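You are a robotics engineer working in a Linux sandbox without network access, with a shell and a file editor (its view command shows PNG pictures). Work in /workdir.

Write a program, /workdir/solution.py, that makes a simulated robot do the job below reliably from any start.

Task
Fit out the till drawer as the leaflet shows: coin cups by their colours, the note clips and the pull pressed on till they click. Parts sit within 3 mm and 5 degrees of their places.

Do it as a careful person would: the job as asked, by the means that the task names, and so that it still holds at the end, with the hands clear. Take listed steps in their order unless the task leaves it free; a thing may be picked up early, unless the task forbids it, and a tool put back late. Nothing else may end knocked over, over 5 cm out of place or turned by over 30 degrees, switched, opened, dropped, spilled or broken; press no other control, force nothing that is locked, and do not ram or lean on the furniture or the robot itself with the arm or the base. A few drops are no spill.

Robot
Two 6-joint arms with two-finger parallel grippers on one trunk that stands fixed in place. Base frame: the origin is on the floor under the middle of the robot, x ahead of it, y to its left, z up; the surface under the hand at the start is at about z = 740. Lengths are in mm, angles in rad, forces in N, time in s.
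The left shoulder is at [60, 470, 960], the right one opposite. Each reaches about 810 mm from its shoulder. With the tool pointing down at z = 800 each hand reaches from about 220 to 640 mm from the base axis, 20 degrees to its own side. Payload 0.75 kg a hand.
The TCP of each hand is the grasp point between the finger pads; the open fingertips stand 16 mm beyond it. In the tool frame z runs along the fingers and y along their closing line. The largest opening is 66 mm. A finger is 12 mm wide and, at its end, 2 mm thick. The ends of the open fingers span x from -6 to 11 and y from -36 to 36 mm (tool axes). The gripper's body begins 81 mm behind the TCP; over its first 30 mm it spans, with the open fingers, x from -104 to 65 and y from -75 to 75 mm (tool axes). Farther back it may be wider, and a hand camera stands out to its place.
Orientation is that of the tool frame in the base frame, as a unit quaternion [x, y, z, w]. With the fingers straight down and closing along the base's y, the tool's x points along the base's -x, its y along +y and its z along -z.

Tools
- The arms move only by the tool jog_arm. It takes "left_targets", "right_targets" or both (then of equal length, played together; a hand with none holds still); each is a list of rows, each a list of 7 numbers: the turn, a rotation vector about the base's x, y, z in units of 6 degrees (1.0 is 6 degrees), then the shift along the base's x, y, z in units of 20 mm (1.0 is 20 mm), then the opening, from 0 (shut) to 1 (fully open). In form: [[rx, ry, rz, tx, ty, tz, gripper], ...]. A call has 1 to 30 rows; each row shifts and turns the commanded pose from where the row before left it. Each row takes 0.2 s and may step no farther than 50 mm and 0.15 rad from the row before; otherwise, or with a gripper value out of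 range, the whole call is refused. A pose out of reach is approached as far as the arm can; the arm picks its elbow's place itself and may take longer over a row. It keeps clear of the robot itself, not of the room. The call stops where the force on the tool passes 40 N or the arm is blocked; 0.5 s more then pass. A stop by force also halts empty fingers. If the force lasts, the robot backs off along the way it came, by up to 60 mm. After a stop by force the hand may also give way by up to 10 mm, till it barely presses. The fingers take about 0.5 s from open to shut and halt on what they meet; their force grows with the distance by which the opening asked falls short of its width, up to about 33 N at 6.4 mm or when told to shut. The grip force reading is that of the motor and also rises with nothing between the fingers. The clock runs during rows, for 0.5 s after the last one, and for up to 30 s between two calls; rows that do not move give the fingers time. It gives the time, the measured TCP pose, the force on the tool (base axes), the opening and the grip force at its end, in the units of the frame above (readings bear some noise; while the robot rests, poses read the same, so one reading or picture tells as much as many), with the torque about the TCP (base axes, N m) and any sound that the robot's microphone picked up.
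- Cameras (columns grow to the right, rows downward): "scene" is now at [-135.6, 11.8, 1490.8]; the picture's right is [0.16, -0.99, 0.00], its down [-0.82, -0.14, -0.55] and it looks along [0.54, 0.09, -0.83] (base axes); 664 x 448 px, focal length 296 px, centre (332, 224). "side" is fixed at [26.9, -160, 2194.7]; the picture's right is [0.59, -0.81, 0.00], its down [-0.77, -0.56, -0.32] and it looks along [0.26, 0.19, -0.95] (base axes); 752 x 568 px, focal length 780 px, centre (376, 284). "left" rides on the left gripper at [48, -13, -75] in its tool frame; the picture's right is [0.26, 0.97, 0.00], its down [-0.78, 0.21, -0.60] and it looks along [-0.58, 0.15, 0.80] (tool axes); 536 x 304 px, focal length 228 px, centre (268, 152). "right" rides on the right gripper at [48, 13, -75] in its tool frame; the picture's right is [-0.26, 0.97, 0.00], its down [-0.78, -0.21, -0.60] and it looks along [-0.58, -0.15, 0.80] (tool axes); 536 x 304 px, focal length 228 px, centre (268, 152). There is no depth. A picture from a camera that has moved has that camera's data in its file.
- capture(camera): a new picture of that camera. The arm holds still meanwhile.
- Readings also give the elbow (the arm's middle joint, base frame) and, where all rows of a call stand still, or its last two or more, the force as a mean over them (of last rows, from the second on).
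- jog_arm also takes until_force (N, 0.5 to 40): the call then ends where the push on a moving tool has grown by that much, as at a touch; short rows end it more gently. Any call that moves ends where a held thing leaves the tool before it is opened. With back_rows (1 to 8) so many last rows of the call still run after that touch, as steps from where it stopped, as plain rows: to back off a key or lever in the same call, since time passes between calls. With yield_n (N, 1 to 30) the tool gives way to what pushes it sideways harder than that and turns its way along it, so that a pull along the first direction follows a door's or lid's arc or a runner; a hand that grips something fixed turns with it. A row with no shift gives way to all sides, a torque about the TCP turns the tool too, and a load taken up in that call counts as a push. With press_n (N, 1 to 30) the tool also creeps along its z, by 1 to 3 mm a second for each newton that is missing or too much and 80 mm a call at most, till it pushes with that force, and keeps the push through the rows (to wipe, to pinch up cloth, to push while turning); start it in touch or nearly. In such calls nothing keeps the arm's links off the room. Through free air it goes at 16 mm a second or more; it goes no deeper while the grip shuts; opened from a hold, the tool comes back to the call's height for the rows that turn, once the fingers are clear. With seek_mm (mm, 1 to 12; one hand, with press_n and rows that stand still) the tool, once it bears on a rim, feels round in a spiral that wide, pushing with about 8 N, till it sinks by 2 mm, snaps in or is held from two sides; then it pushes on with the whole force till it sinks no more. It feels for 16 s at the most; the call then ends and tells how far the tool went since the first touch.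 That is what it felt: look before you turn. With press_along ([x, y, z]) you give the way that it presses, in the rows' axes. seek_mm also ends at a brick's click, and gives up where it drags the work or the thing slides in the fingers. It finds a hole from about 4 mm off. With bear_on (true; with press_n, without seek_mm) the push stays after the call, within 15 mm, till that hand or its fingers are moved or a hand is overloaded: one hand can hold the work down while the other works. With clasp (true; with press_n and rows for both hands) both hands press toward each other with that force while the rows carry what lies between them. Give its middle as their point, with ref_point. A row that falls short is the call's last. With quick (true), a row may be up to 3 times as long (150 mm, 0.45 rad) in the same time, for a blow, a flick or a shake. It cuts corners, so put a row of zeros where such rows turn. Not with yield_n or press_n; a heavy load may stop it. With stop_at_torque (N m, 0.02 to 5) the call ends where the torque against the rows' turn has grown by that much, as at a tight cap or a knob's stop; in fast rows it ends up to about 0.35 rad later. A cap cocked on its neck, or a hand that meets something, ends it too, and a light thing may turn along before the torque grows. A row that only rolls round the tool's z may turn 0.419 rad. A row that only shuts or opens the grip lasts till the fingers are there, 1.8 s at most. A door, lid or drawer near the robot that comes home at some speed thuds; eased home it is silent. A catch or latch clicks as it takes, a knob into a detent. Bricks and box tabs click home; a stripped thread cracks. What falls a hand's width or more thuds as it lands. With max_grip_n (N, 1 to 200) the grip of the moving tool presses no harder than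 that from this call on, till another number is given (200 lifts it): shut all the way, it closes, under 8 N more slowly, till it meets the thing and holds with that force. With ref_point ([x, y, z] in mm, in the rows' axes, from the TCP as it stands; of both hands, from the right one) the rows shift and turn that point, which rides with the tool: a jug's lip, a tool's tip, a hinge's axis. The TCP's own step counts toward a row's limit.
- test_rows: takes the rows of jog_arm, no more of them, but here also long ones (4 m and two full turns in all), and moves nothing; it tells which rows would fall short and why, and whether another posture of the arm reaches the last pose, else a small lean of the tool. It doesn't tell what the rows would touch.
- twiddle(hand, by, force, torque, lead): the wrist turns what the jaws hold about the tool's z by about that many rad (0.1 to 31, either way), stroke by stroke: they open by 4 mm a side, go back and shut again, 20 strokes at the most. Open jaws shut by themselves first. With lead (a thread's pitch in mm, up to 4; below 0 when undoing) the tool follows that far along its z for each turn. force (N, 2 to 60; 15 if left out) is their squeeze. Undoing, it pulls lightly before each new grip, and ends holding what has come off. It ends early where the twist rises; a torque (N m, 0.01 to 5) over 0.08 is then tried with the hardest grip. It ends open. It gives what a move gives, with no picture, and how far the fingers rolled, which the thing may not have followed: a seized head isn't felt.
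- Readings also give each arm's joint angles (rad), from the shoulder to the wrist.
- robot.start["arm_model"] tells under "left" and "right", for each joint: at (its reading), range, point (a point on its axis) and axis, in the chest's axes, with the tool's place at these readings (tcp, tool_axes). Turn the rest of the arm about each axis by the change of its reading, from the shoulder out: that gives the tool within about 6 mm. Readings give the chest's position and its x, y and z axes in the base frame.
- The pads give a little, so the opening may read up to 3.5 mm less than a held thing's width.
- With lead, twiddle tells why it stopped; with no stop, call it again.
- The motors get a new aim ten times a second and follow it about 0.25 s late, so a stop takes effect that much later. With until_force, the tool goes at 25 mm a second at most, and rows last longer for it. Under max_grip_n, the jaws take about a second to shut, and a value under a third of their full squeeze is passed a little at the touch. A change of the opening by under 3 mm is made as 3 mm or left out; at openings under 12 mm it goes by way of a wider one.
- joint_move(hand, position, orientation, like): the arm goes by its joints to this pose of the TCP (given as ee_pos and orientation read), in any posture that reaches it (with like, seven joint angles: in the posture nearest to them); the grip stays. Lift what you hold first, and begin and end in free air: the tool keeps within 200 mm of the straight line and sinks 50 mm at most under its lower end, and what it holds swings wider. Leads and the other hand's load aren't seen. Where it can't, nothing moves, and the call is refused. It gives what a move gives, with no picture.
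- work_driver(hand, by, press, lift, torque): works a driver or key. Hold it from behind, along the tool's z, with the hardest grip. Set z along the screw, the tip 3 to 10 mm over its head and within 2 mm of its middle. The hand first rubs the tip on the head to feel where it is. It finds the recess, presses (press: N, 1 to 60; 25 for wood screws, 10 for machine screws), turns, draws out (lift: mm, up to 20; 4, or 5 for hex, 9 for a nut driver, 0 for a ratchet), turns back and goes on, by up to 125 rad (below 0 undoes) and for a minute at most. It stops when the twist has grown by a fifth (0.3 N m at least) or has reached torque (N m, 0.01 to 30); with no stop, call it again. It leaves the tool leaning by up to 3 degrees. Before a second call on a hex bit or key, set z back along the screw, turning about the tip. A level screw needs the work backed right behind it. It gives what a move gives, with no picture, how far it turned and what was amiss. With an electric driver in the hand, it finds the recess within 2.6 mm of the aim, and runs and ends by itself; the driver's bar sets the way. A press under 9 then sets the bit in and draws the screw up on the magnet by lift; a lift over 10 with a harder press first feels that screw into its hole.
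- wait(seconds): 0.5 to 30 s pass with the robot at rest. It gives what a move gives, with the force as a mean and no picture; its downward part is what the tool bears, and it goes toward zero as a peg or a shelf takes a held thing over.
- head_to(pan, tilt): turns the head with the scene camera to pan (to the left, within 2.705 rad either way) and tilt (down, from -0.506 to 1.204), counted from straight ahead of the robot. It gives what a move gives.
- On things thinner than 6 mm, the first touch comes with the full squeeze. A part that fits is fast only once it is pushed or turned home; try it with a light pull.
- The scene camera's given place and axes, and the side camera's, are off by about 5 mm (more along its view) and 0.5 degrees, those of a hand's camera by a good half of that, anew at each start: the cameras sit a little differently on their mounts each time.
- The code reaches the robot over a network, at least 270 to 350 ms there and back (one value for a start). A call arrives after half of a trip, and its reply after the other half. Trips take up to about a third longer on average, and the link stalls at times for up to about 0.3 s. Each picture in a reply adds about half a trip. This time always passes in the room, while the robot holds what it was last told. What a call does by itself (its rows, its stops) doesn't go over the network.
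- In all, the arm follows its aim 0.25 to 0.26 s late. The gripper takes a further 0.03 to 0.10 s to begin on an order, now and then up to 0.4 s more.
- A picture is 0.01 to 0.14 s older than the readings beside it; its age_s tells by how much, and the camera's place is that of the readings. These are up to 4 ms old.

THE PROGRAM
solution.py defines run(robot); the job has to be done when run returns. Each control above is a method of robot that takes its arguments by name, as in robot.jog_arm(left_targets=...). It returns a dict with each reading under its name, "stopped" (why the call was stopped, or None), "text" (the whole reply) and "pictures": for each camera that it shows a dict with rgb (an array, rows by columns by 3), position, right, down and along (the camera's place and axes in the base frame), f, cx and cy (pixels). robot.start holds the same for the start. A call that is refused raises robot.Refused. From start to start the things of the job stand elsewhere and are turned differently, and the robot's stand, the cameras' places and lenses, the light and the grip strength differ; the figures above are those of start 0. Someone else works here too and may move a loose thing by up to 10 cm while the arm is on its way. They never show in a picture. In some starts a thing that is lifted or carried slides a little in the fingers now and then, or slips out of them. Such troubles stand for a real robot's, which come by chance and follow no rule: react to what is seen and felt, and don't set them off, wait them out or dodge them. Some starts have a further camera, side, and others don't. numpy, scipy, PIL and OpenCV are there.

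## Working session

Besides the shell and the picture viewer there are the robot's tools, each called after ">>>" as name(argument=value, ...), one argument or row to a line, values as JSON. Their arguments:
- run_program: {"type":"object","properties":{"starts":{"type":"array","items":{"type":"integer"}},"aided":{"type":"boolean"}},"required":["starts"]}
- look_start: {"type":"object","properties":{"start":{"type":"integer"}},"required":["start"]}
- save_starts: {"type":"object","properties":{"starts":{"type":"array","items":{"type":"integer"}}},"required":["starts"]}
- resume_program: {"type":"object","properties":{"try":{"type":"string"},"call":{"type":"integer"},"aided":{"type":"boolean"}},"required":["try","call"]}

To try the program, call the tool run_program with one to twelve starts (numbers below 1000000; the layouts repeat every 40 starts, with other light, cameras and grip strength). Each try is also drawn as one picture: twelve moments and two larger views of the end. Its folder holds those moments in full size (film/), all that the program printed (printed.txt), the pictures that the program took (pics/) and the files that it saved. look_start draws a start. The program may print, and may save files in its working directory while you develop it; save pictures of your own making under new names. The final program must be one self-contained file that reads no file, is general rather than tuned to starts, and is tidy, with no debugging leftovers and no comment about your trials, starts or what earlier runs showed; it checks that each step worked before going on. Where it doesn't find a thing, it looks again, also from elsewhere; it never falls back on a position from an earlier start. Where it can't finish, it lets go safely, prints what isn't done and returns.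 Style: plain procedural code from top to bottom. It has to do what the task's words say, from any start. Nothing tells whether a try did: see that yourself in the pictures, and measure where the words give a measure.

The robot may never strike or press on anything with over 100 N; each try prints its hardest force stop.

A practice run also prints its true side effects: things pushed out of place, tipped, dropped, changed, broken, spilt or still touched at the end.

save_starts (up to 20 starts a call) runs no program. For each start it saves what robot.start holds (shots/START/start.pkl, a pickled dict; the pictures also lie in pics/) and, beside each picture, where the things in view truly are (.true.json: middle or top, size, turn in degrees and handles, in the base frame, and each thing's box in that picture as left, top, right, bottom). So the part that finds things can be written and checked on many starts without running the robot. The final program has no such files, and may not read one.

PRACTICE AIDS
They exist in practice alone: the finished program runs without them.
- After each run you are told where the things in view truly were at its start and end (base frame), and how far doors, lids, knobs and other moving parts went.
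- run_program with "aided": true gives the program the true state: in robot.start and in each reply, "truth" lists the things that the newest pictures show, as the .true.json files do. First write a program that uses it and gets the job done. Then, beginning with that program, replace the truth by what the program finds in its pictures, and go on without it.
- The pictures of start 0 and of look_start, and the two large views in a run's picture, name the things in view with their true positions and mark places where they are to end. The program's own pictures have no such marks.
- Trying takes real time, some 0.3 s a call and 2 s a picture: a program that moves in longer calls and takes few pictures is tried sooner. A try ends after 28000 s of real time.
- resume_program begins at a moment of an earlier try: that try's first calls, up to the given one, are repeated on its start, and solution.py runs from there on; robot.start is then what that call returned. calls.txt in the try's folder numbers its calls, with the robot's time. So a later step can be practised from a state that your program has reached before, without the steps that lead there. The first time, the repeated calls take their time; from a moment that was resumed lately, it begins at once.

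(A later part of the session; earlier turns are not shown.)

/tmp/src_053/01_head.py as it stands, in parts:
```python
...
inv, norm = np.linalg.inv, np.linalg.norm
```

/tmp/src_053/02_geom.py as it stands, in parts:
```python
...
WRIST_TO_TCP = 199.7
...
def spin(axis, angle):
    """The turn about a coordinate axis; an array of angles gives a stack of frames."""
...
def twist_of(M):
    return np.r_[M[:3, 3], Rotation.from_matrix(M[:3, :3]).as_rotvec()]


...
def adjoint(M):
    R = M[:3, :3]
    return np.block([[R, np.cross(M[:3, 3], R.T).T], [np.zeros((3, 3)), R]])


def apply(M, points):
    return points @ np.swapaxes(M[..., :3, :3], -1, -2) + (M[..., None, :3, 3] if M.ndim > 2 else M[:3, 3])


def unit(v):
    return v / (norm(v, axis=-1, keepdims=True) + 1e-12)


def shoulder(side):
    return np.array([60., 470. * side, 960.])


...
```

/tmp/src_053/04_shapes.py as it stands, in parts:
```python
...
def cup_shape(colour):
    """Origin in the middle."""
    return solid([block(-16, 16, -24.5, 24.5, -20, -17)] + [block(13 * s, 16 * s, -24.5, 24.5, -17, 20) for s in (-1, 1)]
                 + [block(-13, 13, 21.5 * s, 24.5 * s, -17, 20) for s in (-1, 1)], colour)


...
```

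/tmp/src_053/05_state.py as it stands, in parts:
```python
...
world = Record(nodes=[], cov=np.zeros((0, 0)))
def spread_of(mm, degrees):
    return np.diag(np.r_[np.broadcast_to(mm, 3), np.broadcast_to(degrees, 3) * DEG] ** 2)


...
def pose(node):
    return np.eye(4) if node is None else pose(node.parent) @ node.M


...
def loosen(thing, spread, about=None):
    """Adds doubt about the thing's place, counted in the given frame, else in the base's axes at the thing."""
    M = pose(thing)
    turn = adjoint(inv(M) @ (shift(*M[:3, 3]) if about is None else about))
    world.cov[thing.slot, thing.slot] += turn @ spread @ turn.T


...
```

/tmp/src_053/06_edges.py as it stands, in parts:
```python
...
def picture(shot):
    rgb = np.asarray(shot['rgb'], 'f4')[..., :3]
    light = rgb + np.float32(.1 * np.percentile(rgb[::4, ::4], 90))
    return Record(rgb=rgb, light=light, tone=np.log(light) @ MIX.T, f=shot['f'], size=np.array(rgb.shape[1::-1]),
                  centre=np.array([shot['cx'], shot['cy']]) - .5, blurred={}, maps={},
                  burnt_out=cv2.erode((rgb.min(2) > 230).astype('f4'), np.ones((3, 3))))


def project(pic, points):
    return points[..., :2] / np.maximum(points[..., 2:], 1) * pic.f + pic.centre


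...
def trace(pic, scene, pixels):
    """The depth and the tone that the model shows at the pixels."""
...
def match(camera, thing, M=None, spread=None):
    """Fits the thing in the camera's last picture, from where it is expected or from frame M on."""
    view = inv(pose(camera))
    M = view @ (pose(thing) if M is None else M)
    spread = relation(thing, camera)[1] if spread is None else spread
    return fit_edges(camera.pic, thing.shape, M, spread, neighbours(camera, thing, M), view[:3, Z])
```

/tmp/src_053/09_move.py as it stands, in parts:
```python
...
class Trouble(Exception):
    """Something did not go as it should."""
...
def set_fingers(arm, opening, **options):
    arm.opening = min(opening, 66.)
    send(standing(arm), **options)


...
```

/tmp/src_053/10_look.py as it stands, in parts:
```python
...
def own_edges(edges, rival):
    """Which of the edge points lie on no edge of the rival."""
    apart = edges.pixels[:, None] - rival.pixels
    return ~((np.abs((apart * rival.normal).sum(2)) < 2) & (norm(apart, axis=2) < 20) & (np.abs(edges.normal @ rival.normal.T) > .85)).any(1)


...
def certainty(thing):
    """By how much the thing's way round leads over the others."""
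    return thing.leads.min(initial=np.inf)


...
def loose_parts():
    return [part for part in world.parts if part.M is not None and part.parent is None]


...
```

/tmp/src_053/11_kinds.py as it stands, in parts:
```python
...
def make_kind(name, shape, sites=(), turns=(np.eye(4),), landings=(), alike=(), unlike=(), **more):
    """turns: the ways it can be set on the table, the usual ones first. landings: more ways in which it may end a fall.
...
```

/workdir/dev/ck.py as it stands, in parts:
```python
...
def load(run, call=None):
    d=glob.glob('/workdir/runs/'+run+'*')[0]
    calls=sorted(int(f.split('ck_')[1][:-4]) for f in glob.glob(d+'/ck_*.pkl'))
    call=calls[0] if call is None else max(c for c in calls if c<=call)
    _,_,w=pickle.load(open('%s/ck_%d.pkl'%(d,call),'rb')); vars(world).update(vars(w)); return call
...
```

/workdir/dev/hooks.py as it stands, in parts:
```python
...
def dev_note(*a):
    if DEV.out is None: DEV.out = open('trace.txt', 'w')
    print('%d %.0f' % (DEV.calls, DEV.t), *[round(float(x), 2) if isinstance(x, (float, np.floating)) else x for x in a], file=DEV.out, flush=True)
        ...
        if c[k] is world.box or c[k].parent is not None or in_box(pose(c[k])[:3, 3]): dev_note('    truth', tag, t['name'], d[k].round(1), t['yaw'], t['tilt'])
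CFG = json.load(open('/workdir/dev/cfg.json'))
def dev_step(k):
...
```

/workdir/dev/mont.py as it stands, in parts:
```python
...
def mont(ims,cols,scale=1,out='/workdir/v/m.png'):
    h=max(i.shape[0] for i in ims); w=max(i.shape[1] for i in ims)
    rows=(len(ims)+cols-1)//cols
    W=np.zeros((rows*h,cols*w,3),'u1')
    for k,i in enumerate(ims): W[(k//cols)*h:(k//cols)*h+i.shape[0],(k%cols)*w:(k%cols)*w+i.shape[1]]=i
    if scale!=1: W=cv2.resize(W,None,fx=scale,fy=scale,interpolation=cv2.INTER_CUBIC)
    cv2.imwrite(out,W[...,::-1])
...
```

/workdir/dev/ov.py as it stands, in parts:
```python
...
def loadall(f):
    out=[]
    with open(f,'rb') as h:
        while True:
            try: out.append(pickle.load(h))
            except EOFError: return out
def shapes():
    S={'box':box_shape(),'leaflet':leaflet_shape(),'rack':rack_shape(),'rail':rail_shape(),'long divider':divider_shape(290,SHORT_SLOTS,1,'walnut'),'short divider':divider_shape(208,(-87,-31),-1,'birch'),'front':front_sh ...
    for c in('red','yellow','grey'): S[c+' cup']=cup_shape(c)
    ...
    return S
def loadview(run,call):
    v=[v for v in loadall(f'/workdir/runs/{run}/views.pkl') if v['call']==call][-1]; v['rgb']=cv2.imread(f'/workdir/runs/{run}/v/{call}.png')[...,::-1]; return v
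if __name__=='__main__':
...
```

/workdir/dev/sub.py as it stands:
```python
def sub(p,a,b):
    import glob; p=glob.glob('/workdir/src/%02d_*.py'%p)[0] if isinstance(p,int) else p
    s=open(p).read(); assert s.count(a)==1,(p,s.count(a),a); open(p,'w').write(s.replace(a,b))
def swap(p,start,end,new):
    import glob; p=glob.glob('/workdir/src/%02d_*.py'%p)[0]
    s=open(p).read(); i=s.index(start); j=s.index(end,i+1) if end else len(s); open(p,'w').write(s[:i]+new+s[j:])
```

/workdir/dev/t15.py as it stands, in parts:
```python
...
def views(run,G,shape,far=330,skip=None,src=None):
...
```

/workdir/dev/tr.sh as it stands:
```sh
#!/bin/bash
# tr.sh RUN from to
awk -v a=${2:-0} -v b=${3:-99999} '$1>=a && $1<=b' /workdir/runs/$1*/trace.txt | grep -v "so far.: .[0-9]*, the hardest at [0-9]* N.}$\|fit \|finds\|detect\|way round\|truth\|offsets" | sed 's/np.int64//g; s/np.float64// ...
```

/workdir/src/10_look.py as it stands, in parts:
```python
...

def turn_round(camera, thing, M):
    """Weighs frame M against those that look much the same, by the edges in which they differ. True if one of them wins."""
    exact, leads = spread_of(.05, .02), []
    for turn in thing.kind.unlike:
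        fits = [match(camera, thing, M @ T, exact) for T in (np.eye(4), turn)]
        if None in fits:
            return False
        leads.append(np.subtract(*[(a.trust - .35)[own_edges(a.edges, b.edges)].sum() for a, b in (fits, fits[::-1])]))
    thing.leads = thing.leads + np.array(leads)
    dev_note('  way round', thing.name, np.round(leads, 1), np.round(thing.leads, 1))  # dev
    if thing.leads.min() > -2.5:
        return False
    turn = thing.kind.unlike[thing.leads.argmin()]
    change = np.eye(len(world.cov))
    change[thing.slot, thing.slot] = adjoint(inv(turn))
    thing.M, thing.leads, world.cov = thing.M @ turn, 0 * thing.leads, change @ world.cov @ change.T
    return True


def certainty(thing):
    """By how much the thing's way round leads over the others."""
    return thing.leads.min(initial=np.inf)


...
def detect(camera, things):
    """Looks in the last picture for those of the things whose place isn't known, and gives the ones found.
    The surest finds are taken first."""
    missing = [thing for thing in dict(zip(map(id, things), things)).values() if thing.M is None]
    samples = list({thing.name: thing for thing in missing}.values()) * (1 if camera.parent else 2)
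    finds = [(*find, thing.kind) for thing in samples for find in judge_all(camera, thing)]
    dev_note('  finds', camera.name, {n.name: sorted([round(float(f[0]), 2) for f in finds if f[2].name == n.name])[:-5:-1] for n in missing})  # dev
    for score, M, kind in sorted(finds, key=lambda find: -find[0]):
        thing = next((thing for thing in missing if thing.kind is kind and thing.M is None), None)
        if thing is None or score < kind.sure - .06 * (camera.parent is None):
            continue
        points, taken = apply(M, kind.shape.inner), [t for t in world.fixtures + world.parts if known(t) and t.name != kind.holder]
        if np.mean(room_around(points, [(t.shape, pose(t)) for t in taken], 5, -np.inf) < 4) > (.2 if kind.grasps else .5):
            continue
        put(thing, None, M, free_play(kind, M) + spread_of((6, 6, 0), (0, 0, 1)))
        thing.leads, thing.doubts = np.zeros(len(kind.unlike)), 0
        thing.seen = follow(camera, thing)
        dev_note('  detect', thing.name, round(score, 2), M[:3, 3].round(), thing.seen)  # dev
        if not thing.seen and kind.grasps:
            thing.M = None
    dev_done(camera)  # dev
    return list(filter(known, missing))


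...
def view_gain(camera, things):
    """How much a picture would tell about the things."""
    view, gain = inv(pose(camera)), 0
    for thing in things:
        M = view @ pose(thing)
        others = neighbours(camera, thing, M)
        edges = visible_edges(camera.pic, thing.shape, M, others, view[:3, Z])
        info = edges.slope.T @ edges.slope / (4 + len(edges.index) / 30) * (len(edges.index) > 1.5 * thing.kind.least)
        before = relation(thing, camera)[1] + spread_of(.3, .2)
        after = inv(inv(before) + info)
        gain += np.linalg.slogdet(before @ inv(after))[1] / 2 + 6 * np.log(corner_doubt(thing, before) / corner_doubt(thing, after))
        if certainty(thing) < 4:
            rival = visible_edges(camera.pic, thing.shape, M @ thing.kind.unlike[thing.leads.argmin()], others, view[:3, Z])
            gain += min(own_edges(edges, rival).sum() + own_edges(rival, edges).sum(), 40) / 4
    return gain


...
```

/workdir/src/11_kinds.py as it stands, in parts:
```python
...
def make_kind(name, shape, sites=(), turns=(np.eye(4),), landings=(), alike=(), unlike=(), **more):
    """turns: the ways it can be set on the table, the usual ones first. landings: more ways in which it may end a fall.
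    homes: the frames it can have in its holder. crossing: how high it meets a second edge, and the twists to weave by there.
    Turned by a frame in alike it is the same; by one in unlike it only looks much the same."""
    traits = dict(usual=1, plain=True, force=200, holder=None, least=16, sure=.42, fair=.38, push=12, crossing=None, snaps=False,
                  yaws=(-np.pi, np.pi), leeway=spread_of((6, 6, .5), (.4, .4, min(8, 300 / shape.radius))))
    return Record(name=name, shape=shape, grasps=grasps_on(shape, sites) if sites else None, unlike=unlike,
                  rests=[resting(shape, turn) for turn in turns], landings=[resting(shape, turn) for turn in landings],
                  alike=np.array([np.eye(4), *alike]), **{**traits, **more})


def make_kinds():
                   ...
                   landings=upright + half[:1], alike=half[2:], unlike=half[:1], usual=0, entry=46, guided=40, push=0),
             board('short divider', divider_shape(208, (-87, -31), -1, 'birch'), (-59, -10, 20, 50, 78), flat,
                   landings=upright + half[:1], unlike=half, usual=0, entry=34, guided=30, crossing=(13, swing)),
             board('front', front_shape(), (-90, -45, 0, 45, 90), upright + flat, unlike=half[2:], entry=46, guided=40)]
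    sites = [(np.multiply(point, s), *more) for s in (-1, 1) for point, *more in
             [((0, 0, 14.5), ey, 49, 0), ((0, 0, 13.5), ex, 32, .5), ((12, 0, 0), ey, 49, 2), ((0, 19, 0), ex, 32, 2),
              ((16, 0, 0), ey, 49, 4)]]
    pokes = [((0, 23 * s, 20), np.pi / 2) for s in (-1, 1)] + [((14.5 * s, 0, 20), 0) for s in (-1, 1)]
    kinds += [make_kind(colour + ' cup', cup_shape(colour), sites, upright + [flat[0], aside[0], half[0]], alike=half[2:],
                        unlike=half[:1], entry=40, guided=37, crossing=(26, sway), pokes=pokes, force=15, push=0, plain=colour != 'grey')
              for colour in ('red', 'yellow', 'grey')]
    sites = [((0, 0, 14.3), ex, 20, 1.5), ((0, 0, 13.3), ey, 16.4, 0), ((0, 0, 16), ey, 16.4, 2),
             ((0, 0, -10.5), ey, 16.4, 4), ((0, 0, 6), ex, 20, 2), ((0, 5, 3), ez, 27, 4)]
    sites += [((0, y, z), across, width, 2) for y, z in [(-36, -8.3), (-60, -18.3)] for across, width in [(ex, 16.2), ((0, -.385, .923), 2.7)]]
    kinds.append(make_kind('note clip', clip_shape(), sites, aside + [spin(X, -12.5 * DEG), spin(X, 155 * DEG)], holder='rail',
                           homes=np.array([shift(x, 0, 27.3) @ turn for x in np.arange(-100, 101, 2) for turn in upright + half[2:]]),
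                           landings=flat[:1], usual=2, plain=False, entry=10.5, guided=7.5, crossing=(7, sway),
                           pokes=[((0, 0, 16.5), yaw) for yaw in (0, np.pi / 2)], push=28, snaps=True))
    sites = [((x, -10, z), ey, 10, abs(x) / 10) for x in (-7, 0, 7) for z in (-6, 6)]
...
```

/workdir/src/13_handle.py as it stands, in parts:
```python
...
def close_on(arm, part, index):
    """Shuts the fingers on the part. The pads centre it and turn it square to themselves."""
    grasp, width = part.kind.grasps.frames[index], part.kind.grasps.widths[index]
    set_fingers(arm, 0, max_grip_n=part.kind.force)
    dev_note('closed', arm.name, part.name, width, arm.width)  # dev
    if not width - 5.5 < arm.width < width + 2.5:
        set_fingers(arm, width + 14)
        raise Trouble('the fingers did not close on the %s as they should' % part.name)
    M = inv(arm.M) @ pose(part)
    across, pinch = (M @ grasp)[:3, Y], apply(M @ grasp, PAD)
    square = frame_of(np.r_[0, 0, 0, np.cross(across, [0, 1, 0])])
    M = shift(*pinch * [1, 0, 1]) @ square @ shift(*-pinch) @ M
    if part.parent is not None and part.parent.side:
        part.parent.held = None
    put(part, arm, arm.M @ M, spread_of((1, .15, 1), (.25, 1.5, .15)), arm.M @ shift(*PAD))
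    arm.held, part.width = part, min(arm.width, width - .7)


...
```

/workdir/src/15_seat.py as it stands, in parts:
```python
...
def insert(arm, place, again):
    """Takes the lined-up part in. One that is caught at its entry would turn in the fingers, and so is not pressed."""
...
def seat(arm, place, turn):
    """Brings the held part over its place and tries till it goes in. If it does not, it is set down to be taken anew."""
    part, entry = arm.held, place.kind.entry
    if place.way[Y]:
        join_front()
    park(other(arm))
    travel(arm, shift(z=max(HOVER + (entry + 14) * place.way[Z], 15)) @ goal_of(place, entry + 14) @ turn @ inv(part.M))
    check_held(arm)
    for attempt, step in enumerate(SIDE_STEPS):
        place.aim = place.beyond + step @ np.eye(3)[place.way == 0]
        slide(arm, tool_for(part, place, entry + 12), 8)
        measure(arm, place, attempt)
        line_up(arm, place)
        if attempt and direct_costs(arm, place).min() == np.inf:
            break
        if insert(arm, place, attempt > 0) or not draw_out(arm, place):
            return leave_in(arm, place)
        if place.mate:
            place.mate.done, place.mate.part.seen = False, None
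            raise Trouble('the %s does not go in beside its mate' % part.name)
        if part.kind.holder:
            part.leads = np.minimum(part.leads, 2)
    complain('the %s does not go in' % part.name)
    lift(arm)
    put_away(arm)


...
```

```bash
cd /workdir; cat > /tmp/e.py <<'EOF'
import sys; sys.path.insert(0,'/workdir/dev')
from sub import *
swap(10, 'def turn_round(', 'def certainty(', '''def turned_play(shape, turn):
    """The spread of a shape that is turned in its place; next to none where that leaves its outline the same."""
    change = norm((np.abs(turn[:3, :3]) - np.eye(3)) @ shape.high)
    return spread_of(np.clip(change, .05, 4), np.clip(change, .02, 4))


def turn_round(camera, thing, M):
    """Weighs frame M against those that look much the same, by the edges in which they differ. True if one of them wins."""
    leads, own = [], match(camera, thing, M, spread_of(.05, .02))
    for turn in thing.unlike:
        fits = [own, match(camera, thing, M @ turn, turned_play(thing.shape, turn))]
        if None in fits:
            return False
        leads.append(np.subtract(*[(a.trust - thing.kind.faint)[own_edges(a.edges, b.edges)].sum() for a, b in (fits, fits[::-1])]))
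    thing.leads = thing.leads + np.array(leads)
    dev_note('  way round', thing.name, np.round(leads, 1), np.round(thing.leads, 1))  # dev
    if thing.leads.min() > -2.5:
        return False
    turn = thing.unlike[thing.leads.argmin()]
    change = np.eye(len(world.cov))
    change[thing.slot, thing.slot] = adjoint(inv(turn))
    thing.M, thing.leads, world.cov = thing.M @ turn, 0 * thing.leads, change @ world.cov @ change.T
    loosen(thing, turned_play(thing.shape, turn))
    return True


''')
sub(10, '''        thing.leads, thing.doubts = np.zeros(len(kind.unlike)), 0
''', '''        thing.unlike = [*kind.unlike, *kind.tumbles * world.begun]
        thing.leads, thing.doubts = np.zeros(len(thing.unlike)), 0
''')
sub(10, 'M @ thing.kind.unlike[thing.leads.argmin()], others', 'M @ thing.unlike[thing.leads.argmin()], others')
sub(11, '''by one in unlike it only looks much the same."""''', '''by one in unlike it only looks much the same. tumbles: more of those, after a fall."""''')
sub(11, "sure=.42, fair=.38, push=12, crossing=None, snaps=False,\n                  yaws=", "sure=.42, fair=.38, faint=.35, push=12, crossing=None,\n                  snaps=False, tumbles=(), yaws=")
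sub(11, '''    kinds += [make_kind(colour + ' cup', cup_shape(colour), sites, upright + [flat[0], aside[0], half[0]], alike=half[2:],
                        unlike=half[:1], entry=40, guided=37, crossing=(26, sway), pokes=pokes, force=15, push=0, plain=colour != 'grey')
''', '''    tumbles = flat + aside + [turn @ spin(Z, np.pi / 2) for turn in upright + half[:1] + flat + aside]
    kinds += [make_kind(colour + ' cup', cup_shape(colour), sites, upright + [flat[0], aside[0], half[0]], alike=half[2:],
                        unlike=half[:1], tumbles=tumbles, faint=.25, entry=40, guided=37, crossing=(26, sway), pokes=pokes,
                        force=15, push=0, plain=colour != 'grey')
''')
sub(13, '''        set_fingers(arm, width + 14)
''', '''        part.leads = np.minimum(part.leads, 3)
        set_fingers(arm, width + 14)
''')
sub(15, '''        if place.mate:
            place.mate.done, place.mate.part.seen = False, None
            raise Trouble('the %s does not go in beside its mate' % part.name)
        if part.kind.holder:
            part.leads = np.minimum(part.leads, 2)
''', '''        part.leads = np.minimum(part.leads, 2 if part.kind.holder else 8)
        if place.mate:
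            place.mate.done, place.mate.part.seen = False, None
            raise Trouble('the %s does not go in beside its mate' % part.name)
''')
EOF
python3 /tmp/e.py; cd dev;  ./tr.sh 054_start185 1046 1068 170 | grep -v "fit\|truth"; grep -n "pull\|note clip" ../runs/054_start185/trace.txt | grep "detect\|confirmed" | head -20 | cut -c1-150; ls ../runs/054_start185/v | sort -n | awk -F. '$1>1044 && $1<1075' | tr '\n' ' ' | sed 's/.png//g'
```

```text
1046 2196 RESULT note clip True True [ 0.09 -0.78 -1.02] [ 0.4  -0.69 -0.71]
1046 2196 STEP 17 note clip cpu 92 real 3829
1046 2196 pick cost inf ['note clip', 'left'] [(0), 13]
1046 2196 TROUBLE no way to take a note clip and get it to its place
1050 2206 TROUBLE the note clip can be neither taken nor shifted
1057 2230   confirmed note clip 0.71
1057 2230 pick cost inf ['note clip', 'left'] [(0), 13]
1057 2230 TROUBLE no way to take a note clip and get it to its place
1059 2234 TROUBLE the note clip can be neither taken nor shifted
1066 2254   confirmed note clip 0.7
1066 2254 pick cost inf ['note clip', 'left'] [(0), 13]
1066 2254 TROUBLE no way to take a note clip and get it to its place
1068 2261 TROUBLE the note clip can be neither taken nor shifted
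65:38 86   detect note clip 0.74 [687. 195. 750.] True
67:38 86   detect note clip 0.63 [540. 225. 767.] True
69:38 86   detect note clip 0.62 [603. 162. 750.] True
71:40 92   confirmed note clip 0.65
73:42 95   confirmed note clip 0.67
75:44 99   confirmed note clip 0.67
121:51 114   detect note clip 0.67 [478. 432. 750.] True
123:53 118   confirmed note clip 0.7
158:61 135   detect pull 0.36 [ 750. -216.  748.] True
173:63 140   detect note clip 0.71 [780. 222. 750.] True
175:65 149   confirmed note clip 0.73
250:83 182   detect pull 0.61 [ 322. -143.  748.] True
269:87 191   detect pull 0.37 [ 748. -192.  748.] True
2446:1055 2224   detect note clip 0.75 [779. 220. 750.] True
2448:1057 2230   confirmed note clip 0.71
2458:1064 2248   detect note clip 0.75 [779. 220. 750.] True
2460:1066 2254   confirmed note clip 0.7
2474:1073 2277   detect note clip 0.74 [781. 219. 750.] True
2476:1075 2285   confirmed note clip 0.7
2482:1077 2290   detect pull 0.68 [ 284. -144.  748.] True
1046 1050 1053 1055 1057 1059 1062 1064 1066 1068 1071 1073 
```

```bash
cd /workdir/dev; python3 ov.py 054_start185 2 0.8 1053 1057 1046 1055; ./tr.sh 054_start185 36 90 170 | grep -v "fit\|truth\|way round"
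```

```text
40 92   confirmed note clip 0.65
42 95   confirmed note clip 0.67
44 99   confirmed note clip 0.67
53 118   confirmed note clip 0.7
57 126   confirmed grey cup 0.55
59 130   gone note clip
63 140   gone pull
65 149   confirmed note clip 0.73
69 157   confirmed grey cup 0.69
85 186   gone pull
```

View /workdir/v/m.png

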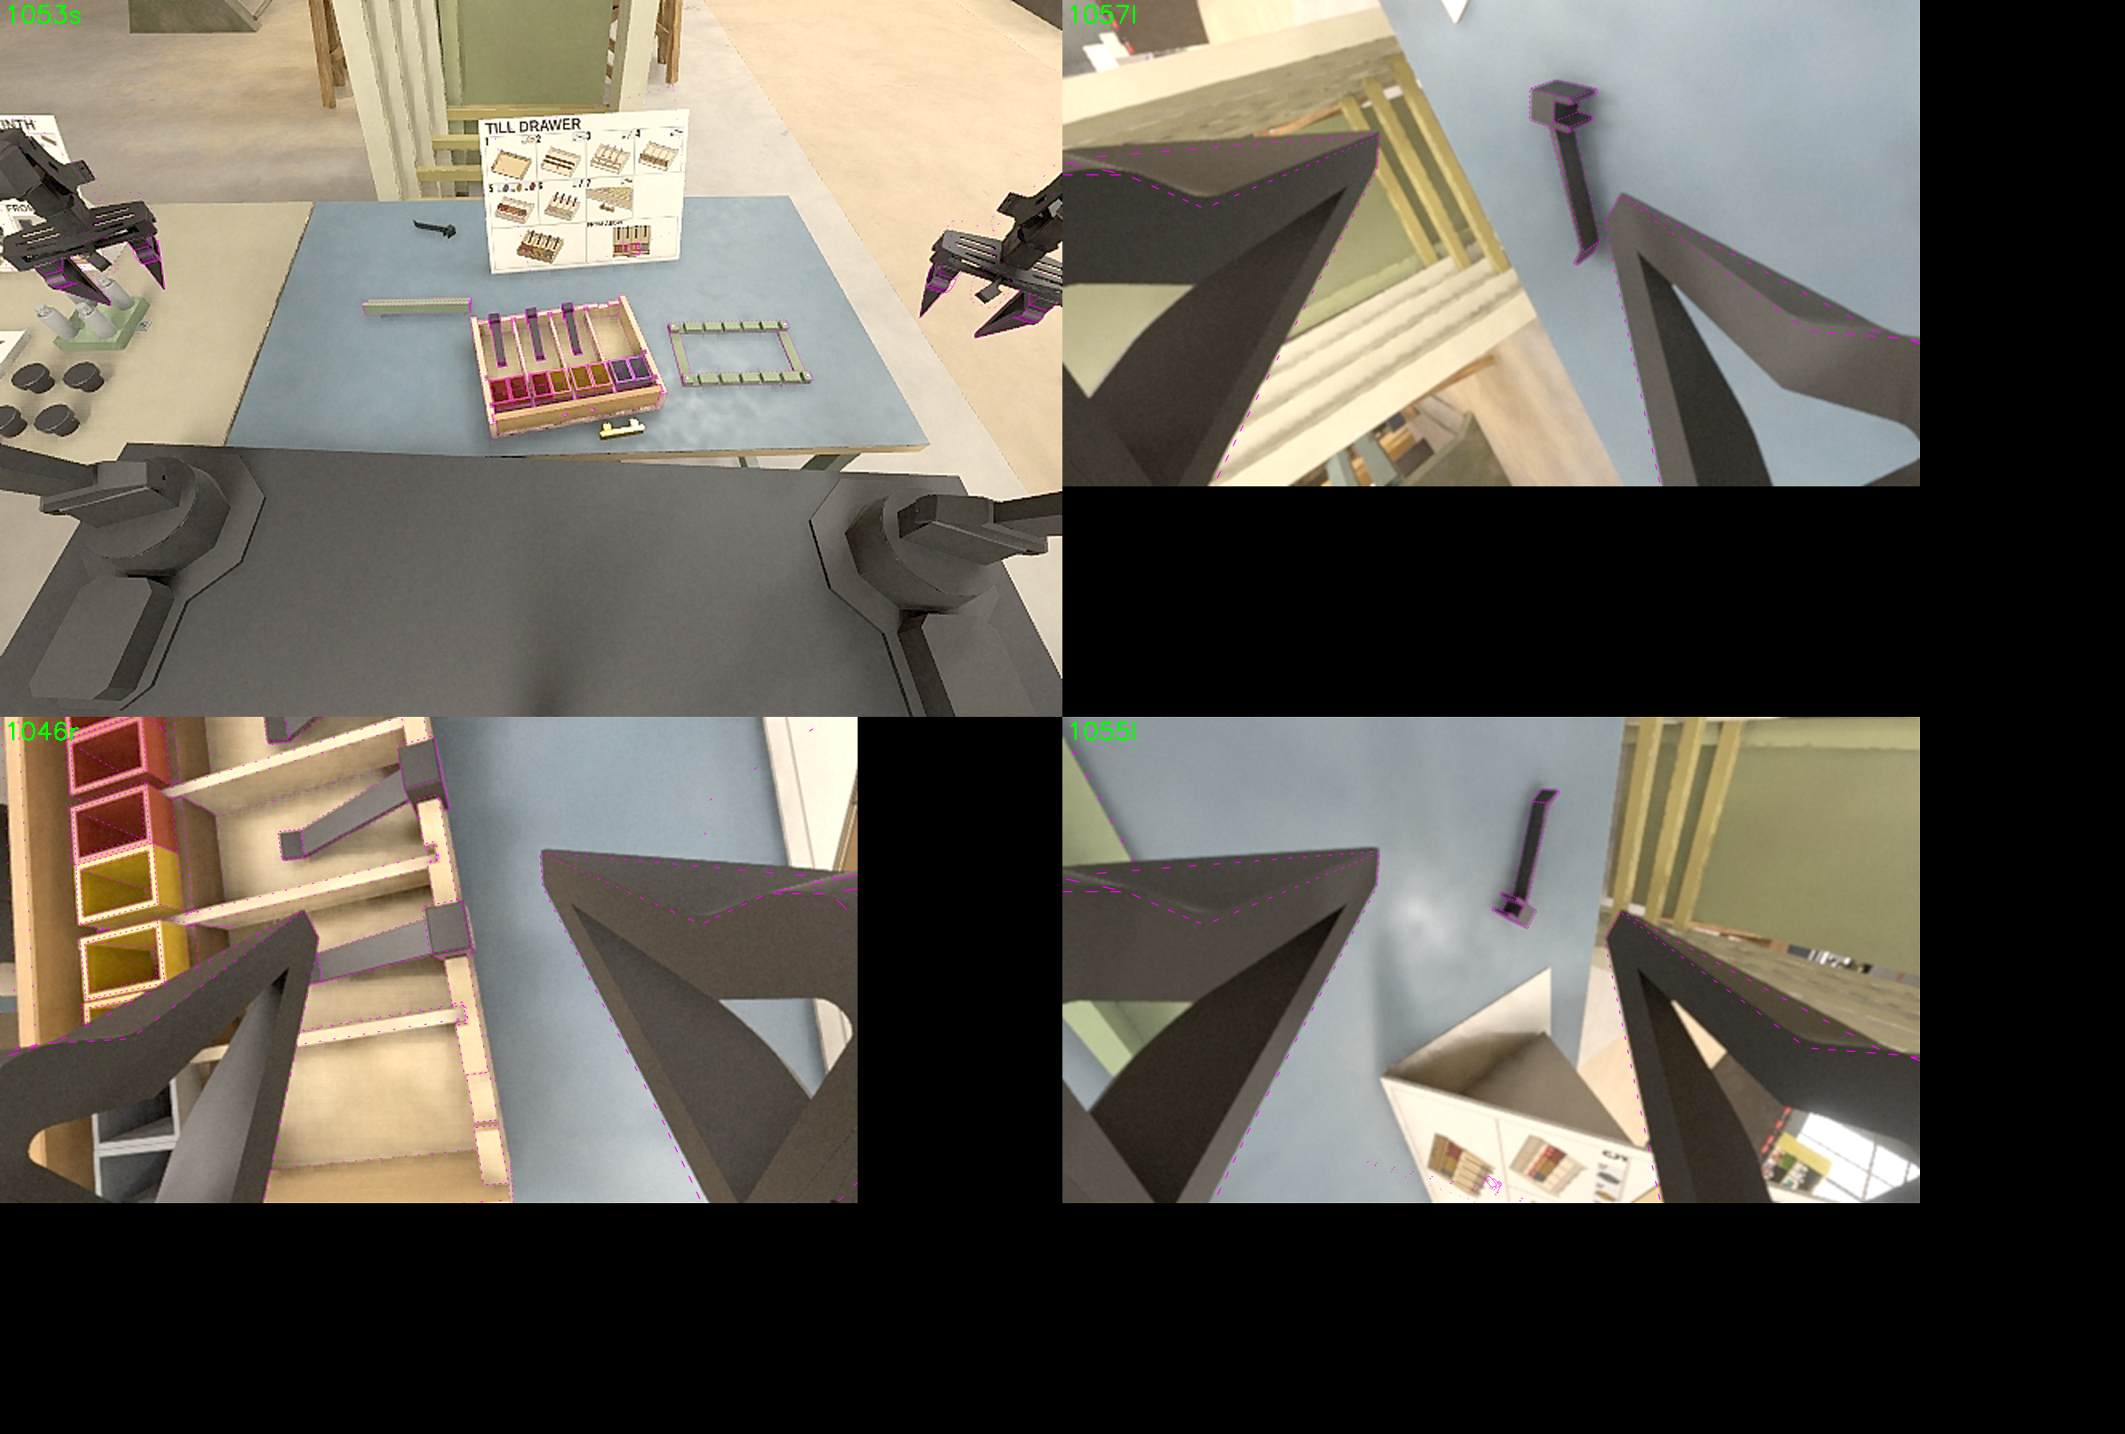

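```bash
cd /workdir/dev; grep -n "WRIST_TO_TCP\|def shoulder" -A2 ../src/02_geom.py | head -40; cat > /tmp/a.py <<'EOF'
import sys; sys.path.insert(0,'/workdir/dev')
from ck import *
load('054_start185',1046)
for n in world.fixtures+loose_parts(): print(n.name, pose(n)[:3,3].round(), np.degrees(twist_of(pose(n))[3:]).round())
clip=[p for p in loose_parts() if 'clip' in p.name][0]
pts=apply(pose(clip),clip.shape.skin); d=norm(pts-shoulder(1),axis=1); print(shoulder(1),d.min(),d.max(),pts[d.argmin()],pts[d.argmax()])
arm=world.arms[0]
for site in ((0,0,6),(0,-36,-8),(0,-60,-18),(0,-84,-23)):
    p=apply(pose(clip),np.array(site)); print(site,p.round(),norm(p-shoulder(1)))
    for down in (.7,.55,.45,.35,.3):
        h=unit((p-shoulder(1))*[1,1,0]); z=h*np.sqrt(1-down**2)-[0,0,down]
        print('   ',down,norm(p-(WRIST_TO_TCP+11)*z-shoulder(1)).round())
EOF
python3 /tmp/a.py; python3 ov.py 054_start185 2 0.7 87 83 85 63; cat ../src/12_plan.py | sed -n 60,124p
```

```text
4:WRIST_TO_TCP = 199.7
5-HOVER = 70.
6-JOINT_LOW = np.array([-3.0, -1.75, 0.45, -2.6, 0.25, -2.98])
--
60:def shoulder(side):
61-    return np.array([60., 470. * side, 960.])
62-
--
69:    return frames[1:] + [frames[-1] @ shift(z=WRIST_TO_TCP)]
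70-
71-
--
85:    wrist = M[..., :3, 3] - WRIST_TO_TCP * M[..., :3, 2] - shoulder(side)
86-    upper, fore, crank = np.hypot(59.55, 300), 300, np.arctan2(59.55, 300)
87-    bend = np.arccos(np.clip(((wrist ** 2).sum(-1) - upper ** 2 - fore ** 2) / (2 * upper * fore), -1, 1))
leaflet [ 737. -168.  740.] [  0.  -0. -60.]
rail [540. 250. 739.] [  0.  -0. -86.]
rack [ 457. -379.  740.] [  -0.    0. -176.]
note clip [781. 220. 750.] [107. -34. 107.]
pull [ 760. -190.  748.] [   0.    0. -115.]
[ 60. 470. 960.] 777.4953696734822 811.5430254738229 [768.86 221.43 759.44] [798.85 216.76 739.62]
(0, 0, 6) [785. 216. 750.] 796.8918450805452
    0.7 621.0
    0.55 600.0
    0.45 592.0
    0.35 587.0
    0.3 586.0
(0, -36, -8) [795. 254. 749.] 794.4930516804504
    0.7 619.0
    0.55 598.0
    0.45 589.0
    0.35 585.0
    0.3 584.0
(0, -60, -18) [801. 279. 749.] 793.3354066421581
    0.7 618.0
    0.55 596.0
    0.45 588.0
    0.35 584.0
    0.3 583.0
(0, -84, -23) [810. 302. 749.] 797.464087456052
    0.7 622.0
    0.55 601.0
    0.45 592.0
    0.35 588.0
    0.3 587.0
        taking = costs + grasps.costs
        passed = np.where(kind.apart, taking[::-1, None], np.inf).min(2) + place.passing[:, None]
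        lifted = (kind.rest_costs[:, None] + taking).min(2) + place.setting
        costs = np.minimum(costs, np.minimum(passed, (kind.rest_costs + lifted.min(2, keepdims=True)).min(1)))
    return costs


def best_pick(parts, onward, whim=0):
    """The part, arm, grasp and opening to begin with."""
    choices = []
    for part in parts:
        grasps, bodies = part.kind.grasps, bodies_on_table(part)
        for arm, ahead in zip(world.arms, onward):
            able = np.flatnonzero(ahead < np.inf)
            for extra, fee in [(13, 0), (5, 2)] if len(able) else []:
                costs = stance_cost(arm, pose(part) @ grasps.frames[able], np.minimum(grasps.widths[able] + extra, 66), bodies)
                rise = apply(pose(part) @ grasps.frames[able], PAD[None])[:, 0, Z] - pose(part)[Z, 3]
                costs += (grasps.costs + ahead)[able] + fee + (whim + 3 * part.misses) * rng.random(len(able))
                costs -= rise / 3 * (part.shape.radius > 100)
                choices.append((costs.min(), part, arm, able[costs.argmin()], extra))
    cost, *choice = min(choices, key=lambda choice: choice[0], default=[np.inf])
    dev_note('pick cost', cost, [c.name for c in choice[:2]], choice[2:])  # dev
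    if cost == np.inf:
        parts[0].misses += 3 * bool(choices)
        raise Trouble('no way to take a %s and get it to its place' % parts[0].name)
    return choice


def meeting(giver, grasp, width):
    """A tool frame for the giver at which the other hand can come and take the part by the grasp; or None."""
    taker, count = other(giver), 6000
    frames = np.tile(np.eye(4), (count, 1, 1))
    frames[:, :3, :3] = Rotation.from_quat(rng.normal(size=(count, 4))).as_matrix()
    frames[:, :3, 3] = rng.uniform([260, -130, 860], [480, 130, 1030], (count, 3))
    takes, back = frames @ giver.held.M @ grasp, shift(z=-55)
    costs = sum(strain(arm, M) + strain(arm, M @ back) for arm, M in [(giver, frames), (taker, takes)]) + frames[:, Z, 3] / 100
    costs += np.maximum(150 - over_table((frames @ giver.held.M)[:, :3, 3]), 0) / 40
    found, taker.opening, was = None, min(width + 20, 66), taker.opening
    for k in cheapest(costs, 12):
        imagine(taker, parking(taker))
        if arm_room(giver, backward(giver.side, frames[k:k + 1]), 30)[0] > 25:
            imagine(giver, frames[k])
            rooms = arm_room(taker, backward(taker.side, np.array([takes[k] @ back, takes[k]])), 30)
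            if rooms[0] > 8 and rooms[1] > 1.5:
                found = frames[k]
                break
    taker.opening = was
    for arm in world.arms:
        imagine(arm)
    return found


def free_spot(part, rest, holds, keep_off=()):
    """A frame at which the part can rest in the given way, with room for each hold (arm, grasp, width); or None."""
    frames = standing_at(rng.uniform([190, -650, -np.pi], [720, 650, np.pi], (5000, 3))) @ rest
    costs = sum(strain(arm, frames @ grasp) for arm, grasp, _ in holds) + norm(frames[:, :3, 3] - pose(part)[:3, 3], axis=1) / 150
    inside = over_table(apply(frames, part.shape.corners.reshape(-1, 3))).min(1)
    costs += np.where(inside > 15, np.maximum(70 - inside, 0) / 20, np.inf)
    best, bodies = cheapest(costs, 1200), bodies_on_table(part) + list(keep_off)
    room = room_around(apply(shift(z=13) @ frames[best], part.shape.skin[::3]), bodies, 25, -np.inf).min(1, initial=25)
    room[room_around(apply(shift(z=4) @ frames[best], part.shape.skin[::3]), bodies, 4, -np.inf).min(1, initial=4) < 3.5] = 0
    costs[best] += np.where(room > 8, (25 - room) / 3, np.inf)
    best = best[cheapest(costs[best], 50)]
    costs = costs[best] + sum(stance_cost(arm, frames[best] @ grasp, width + 13, bodies) for arm, grasp, width in holds)
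    return frames[best[costs.argmin()]] if costs.min(initial=np.inf) < np.inf else None
```

View /workdir/v/m.png

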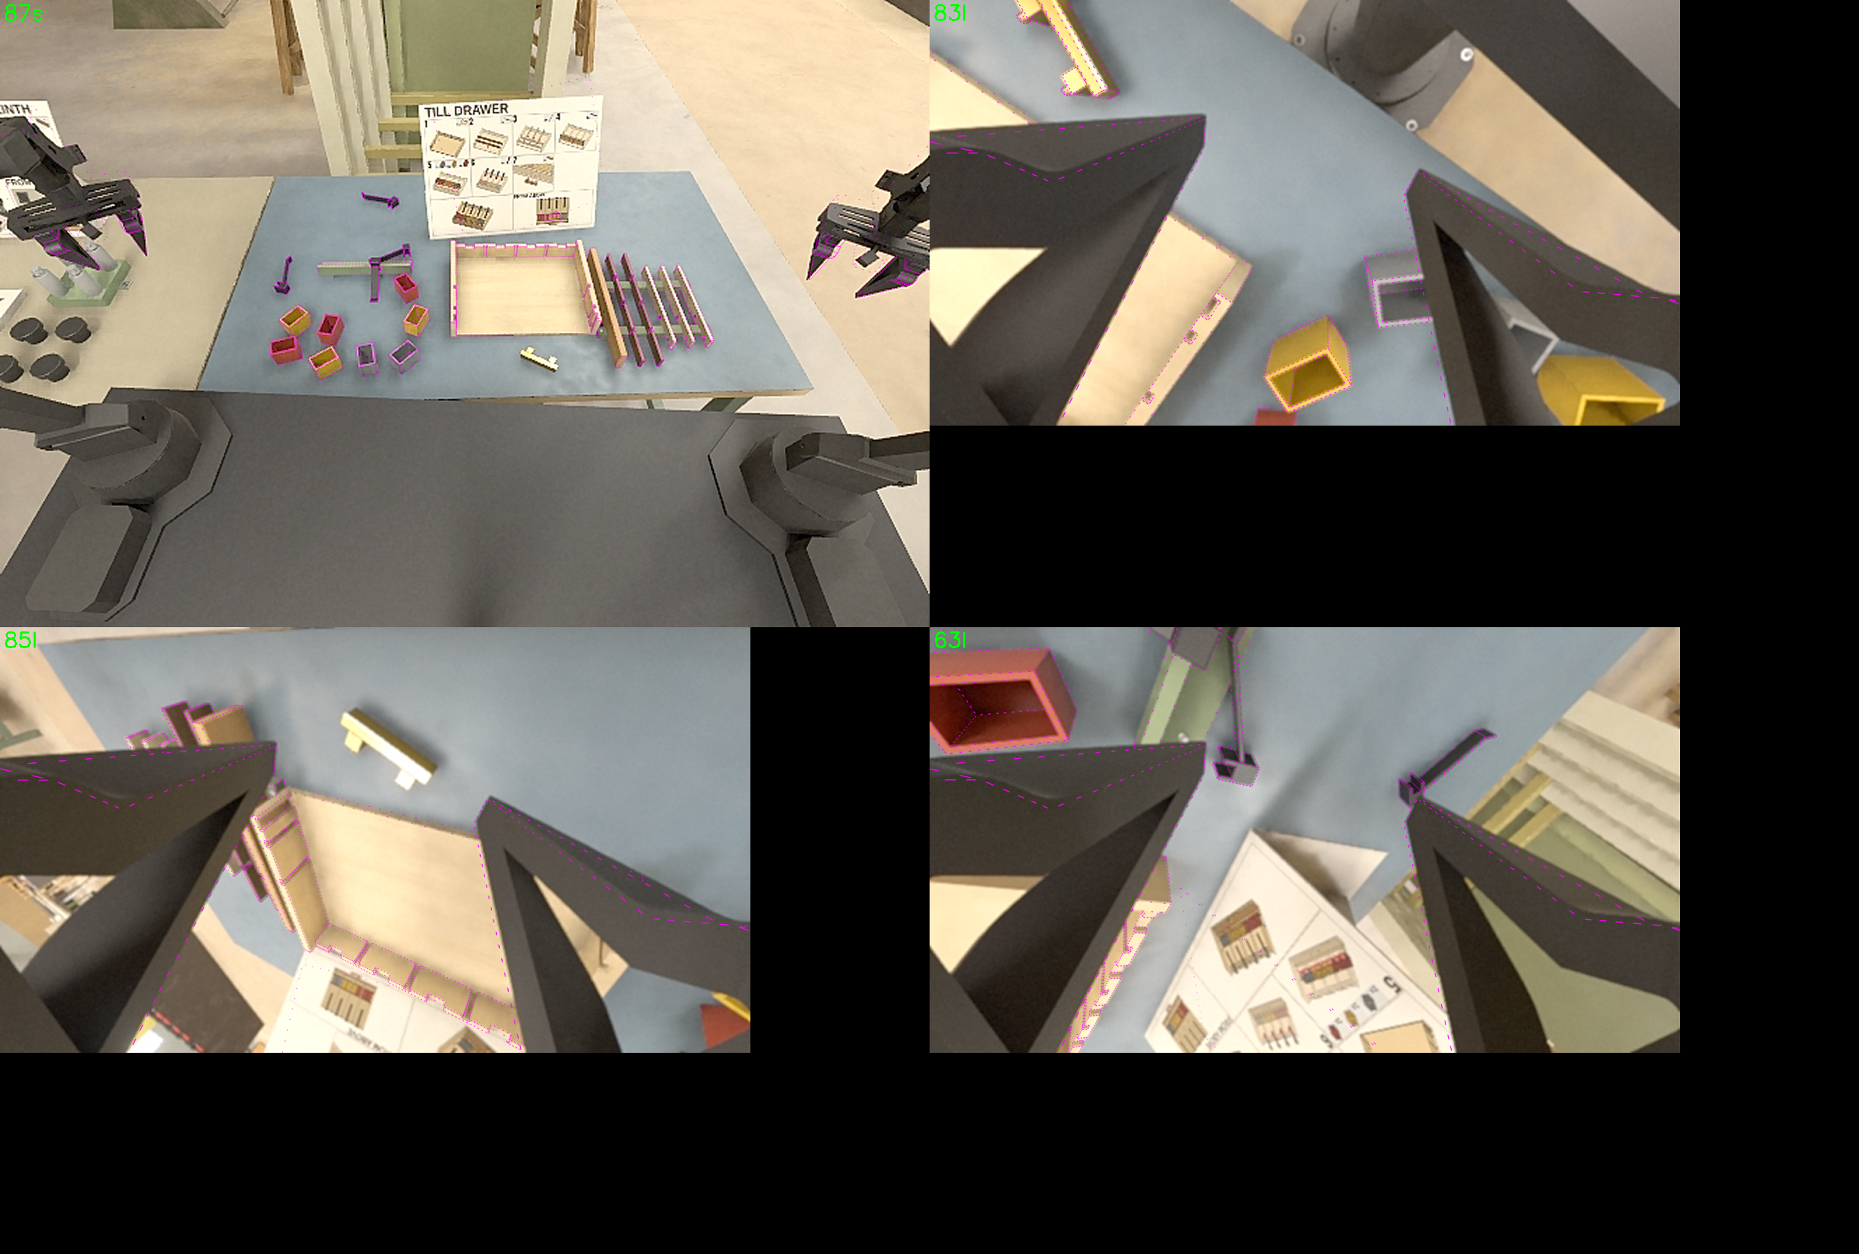

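```bash
cd /workdir/dev; cat > /tmp/a.py <<'EOF'
import sys; sys.path.insert(0,'/workdir/dev')
from ov import *
S=shapes(); ims=[]
for d in sorted(glob.glob('/workdir/runs/05[0134]_*')):
    run=d.split('/')[-1]; V=[v for v in loadall(d+'/views.pkl') if v['cam']=='scene']
    sc=[l.split()[4] for l in open(d+'/trace.txt') if 'detect leaflet' in l]
    v=[v for v in V if any(n=='leaflet' for n,M in v['bodies'])]
    if not v: print(run,'none'); continue
    v=v[min(4,len(v)-1)]; M=[M for n,M in v['bodies'] if n=='leaflet'][0]
    im=cv2.imread(f'{d}/v/{v["call"]}.png'); v['rgb']=im[...,::-1]; pic=picture(v)
    px=project(pic,apply(inv(v['C'])@M,np.array([(-213,0,0),(213,0,0),(213,166,254),(-213,166,254.)])))
    cv2.polylines(im,[px.round().astype('i4')],True,(255,0,255),1)
    im=np.ascontiguousarray(im[30:200,220:480]); cv2.putText(im,run[-3:]+' '+sc[-1],(2,165),0,.5,(0,0,255),2); ims.append(im)
mont(ims,8,1)
EOF
python3 /tmp/a.py; grep "^8[35] " ../runs/054_start185/trace.txt | grep pull
```

```text
83 182   finds left {'pull': [0.61]}
83 182     fit l pull  n140 s0.64 w0.60 u1 d0.6 
83 182   detect pull 0.61 [ 322. -143.  748.] True
85 186     fit l pull  n147 s0.38 w0.28 u5 d1.4 BAD
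85 186     fit l pull again n147 s0.40 w0.31 u3 d1.8 BAD
85 186     fit l pull again n147 s0.41 w0.33 u0 d2.0 BAD
85 186   gone pull
85 186   finds left {'pull': []}
```

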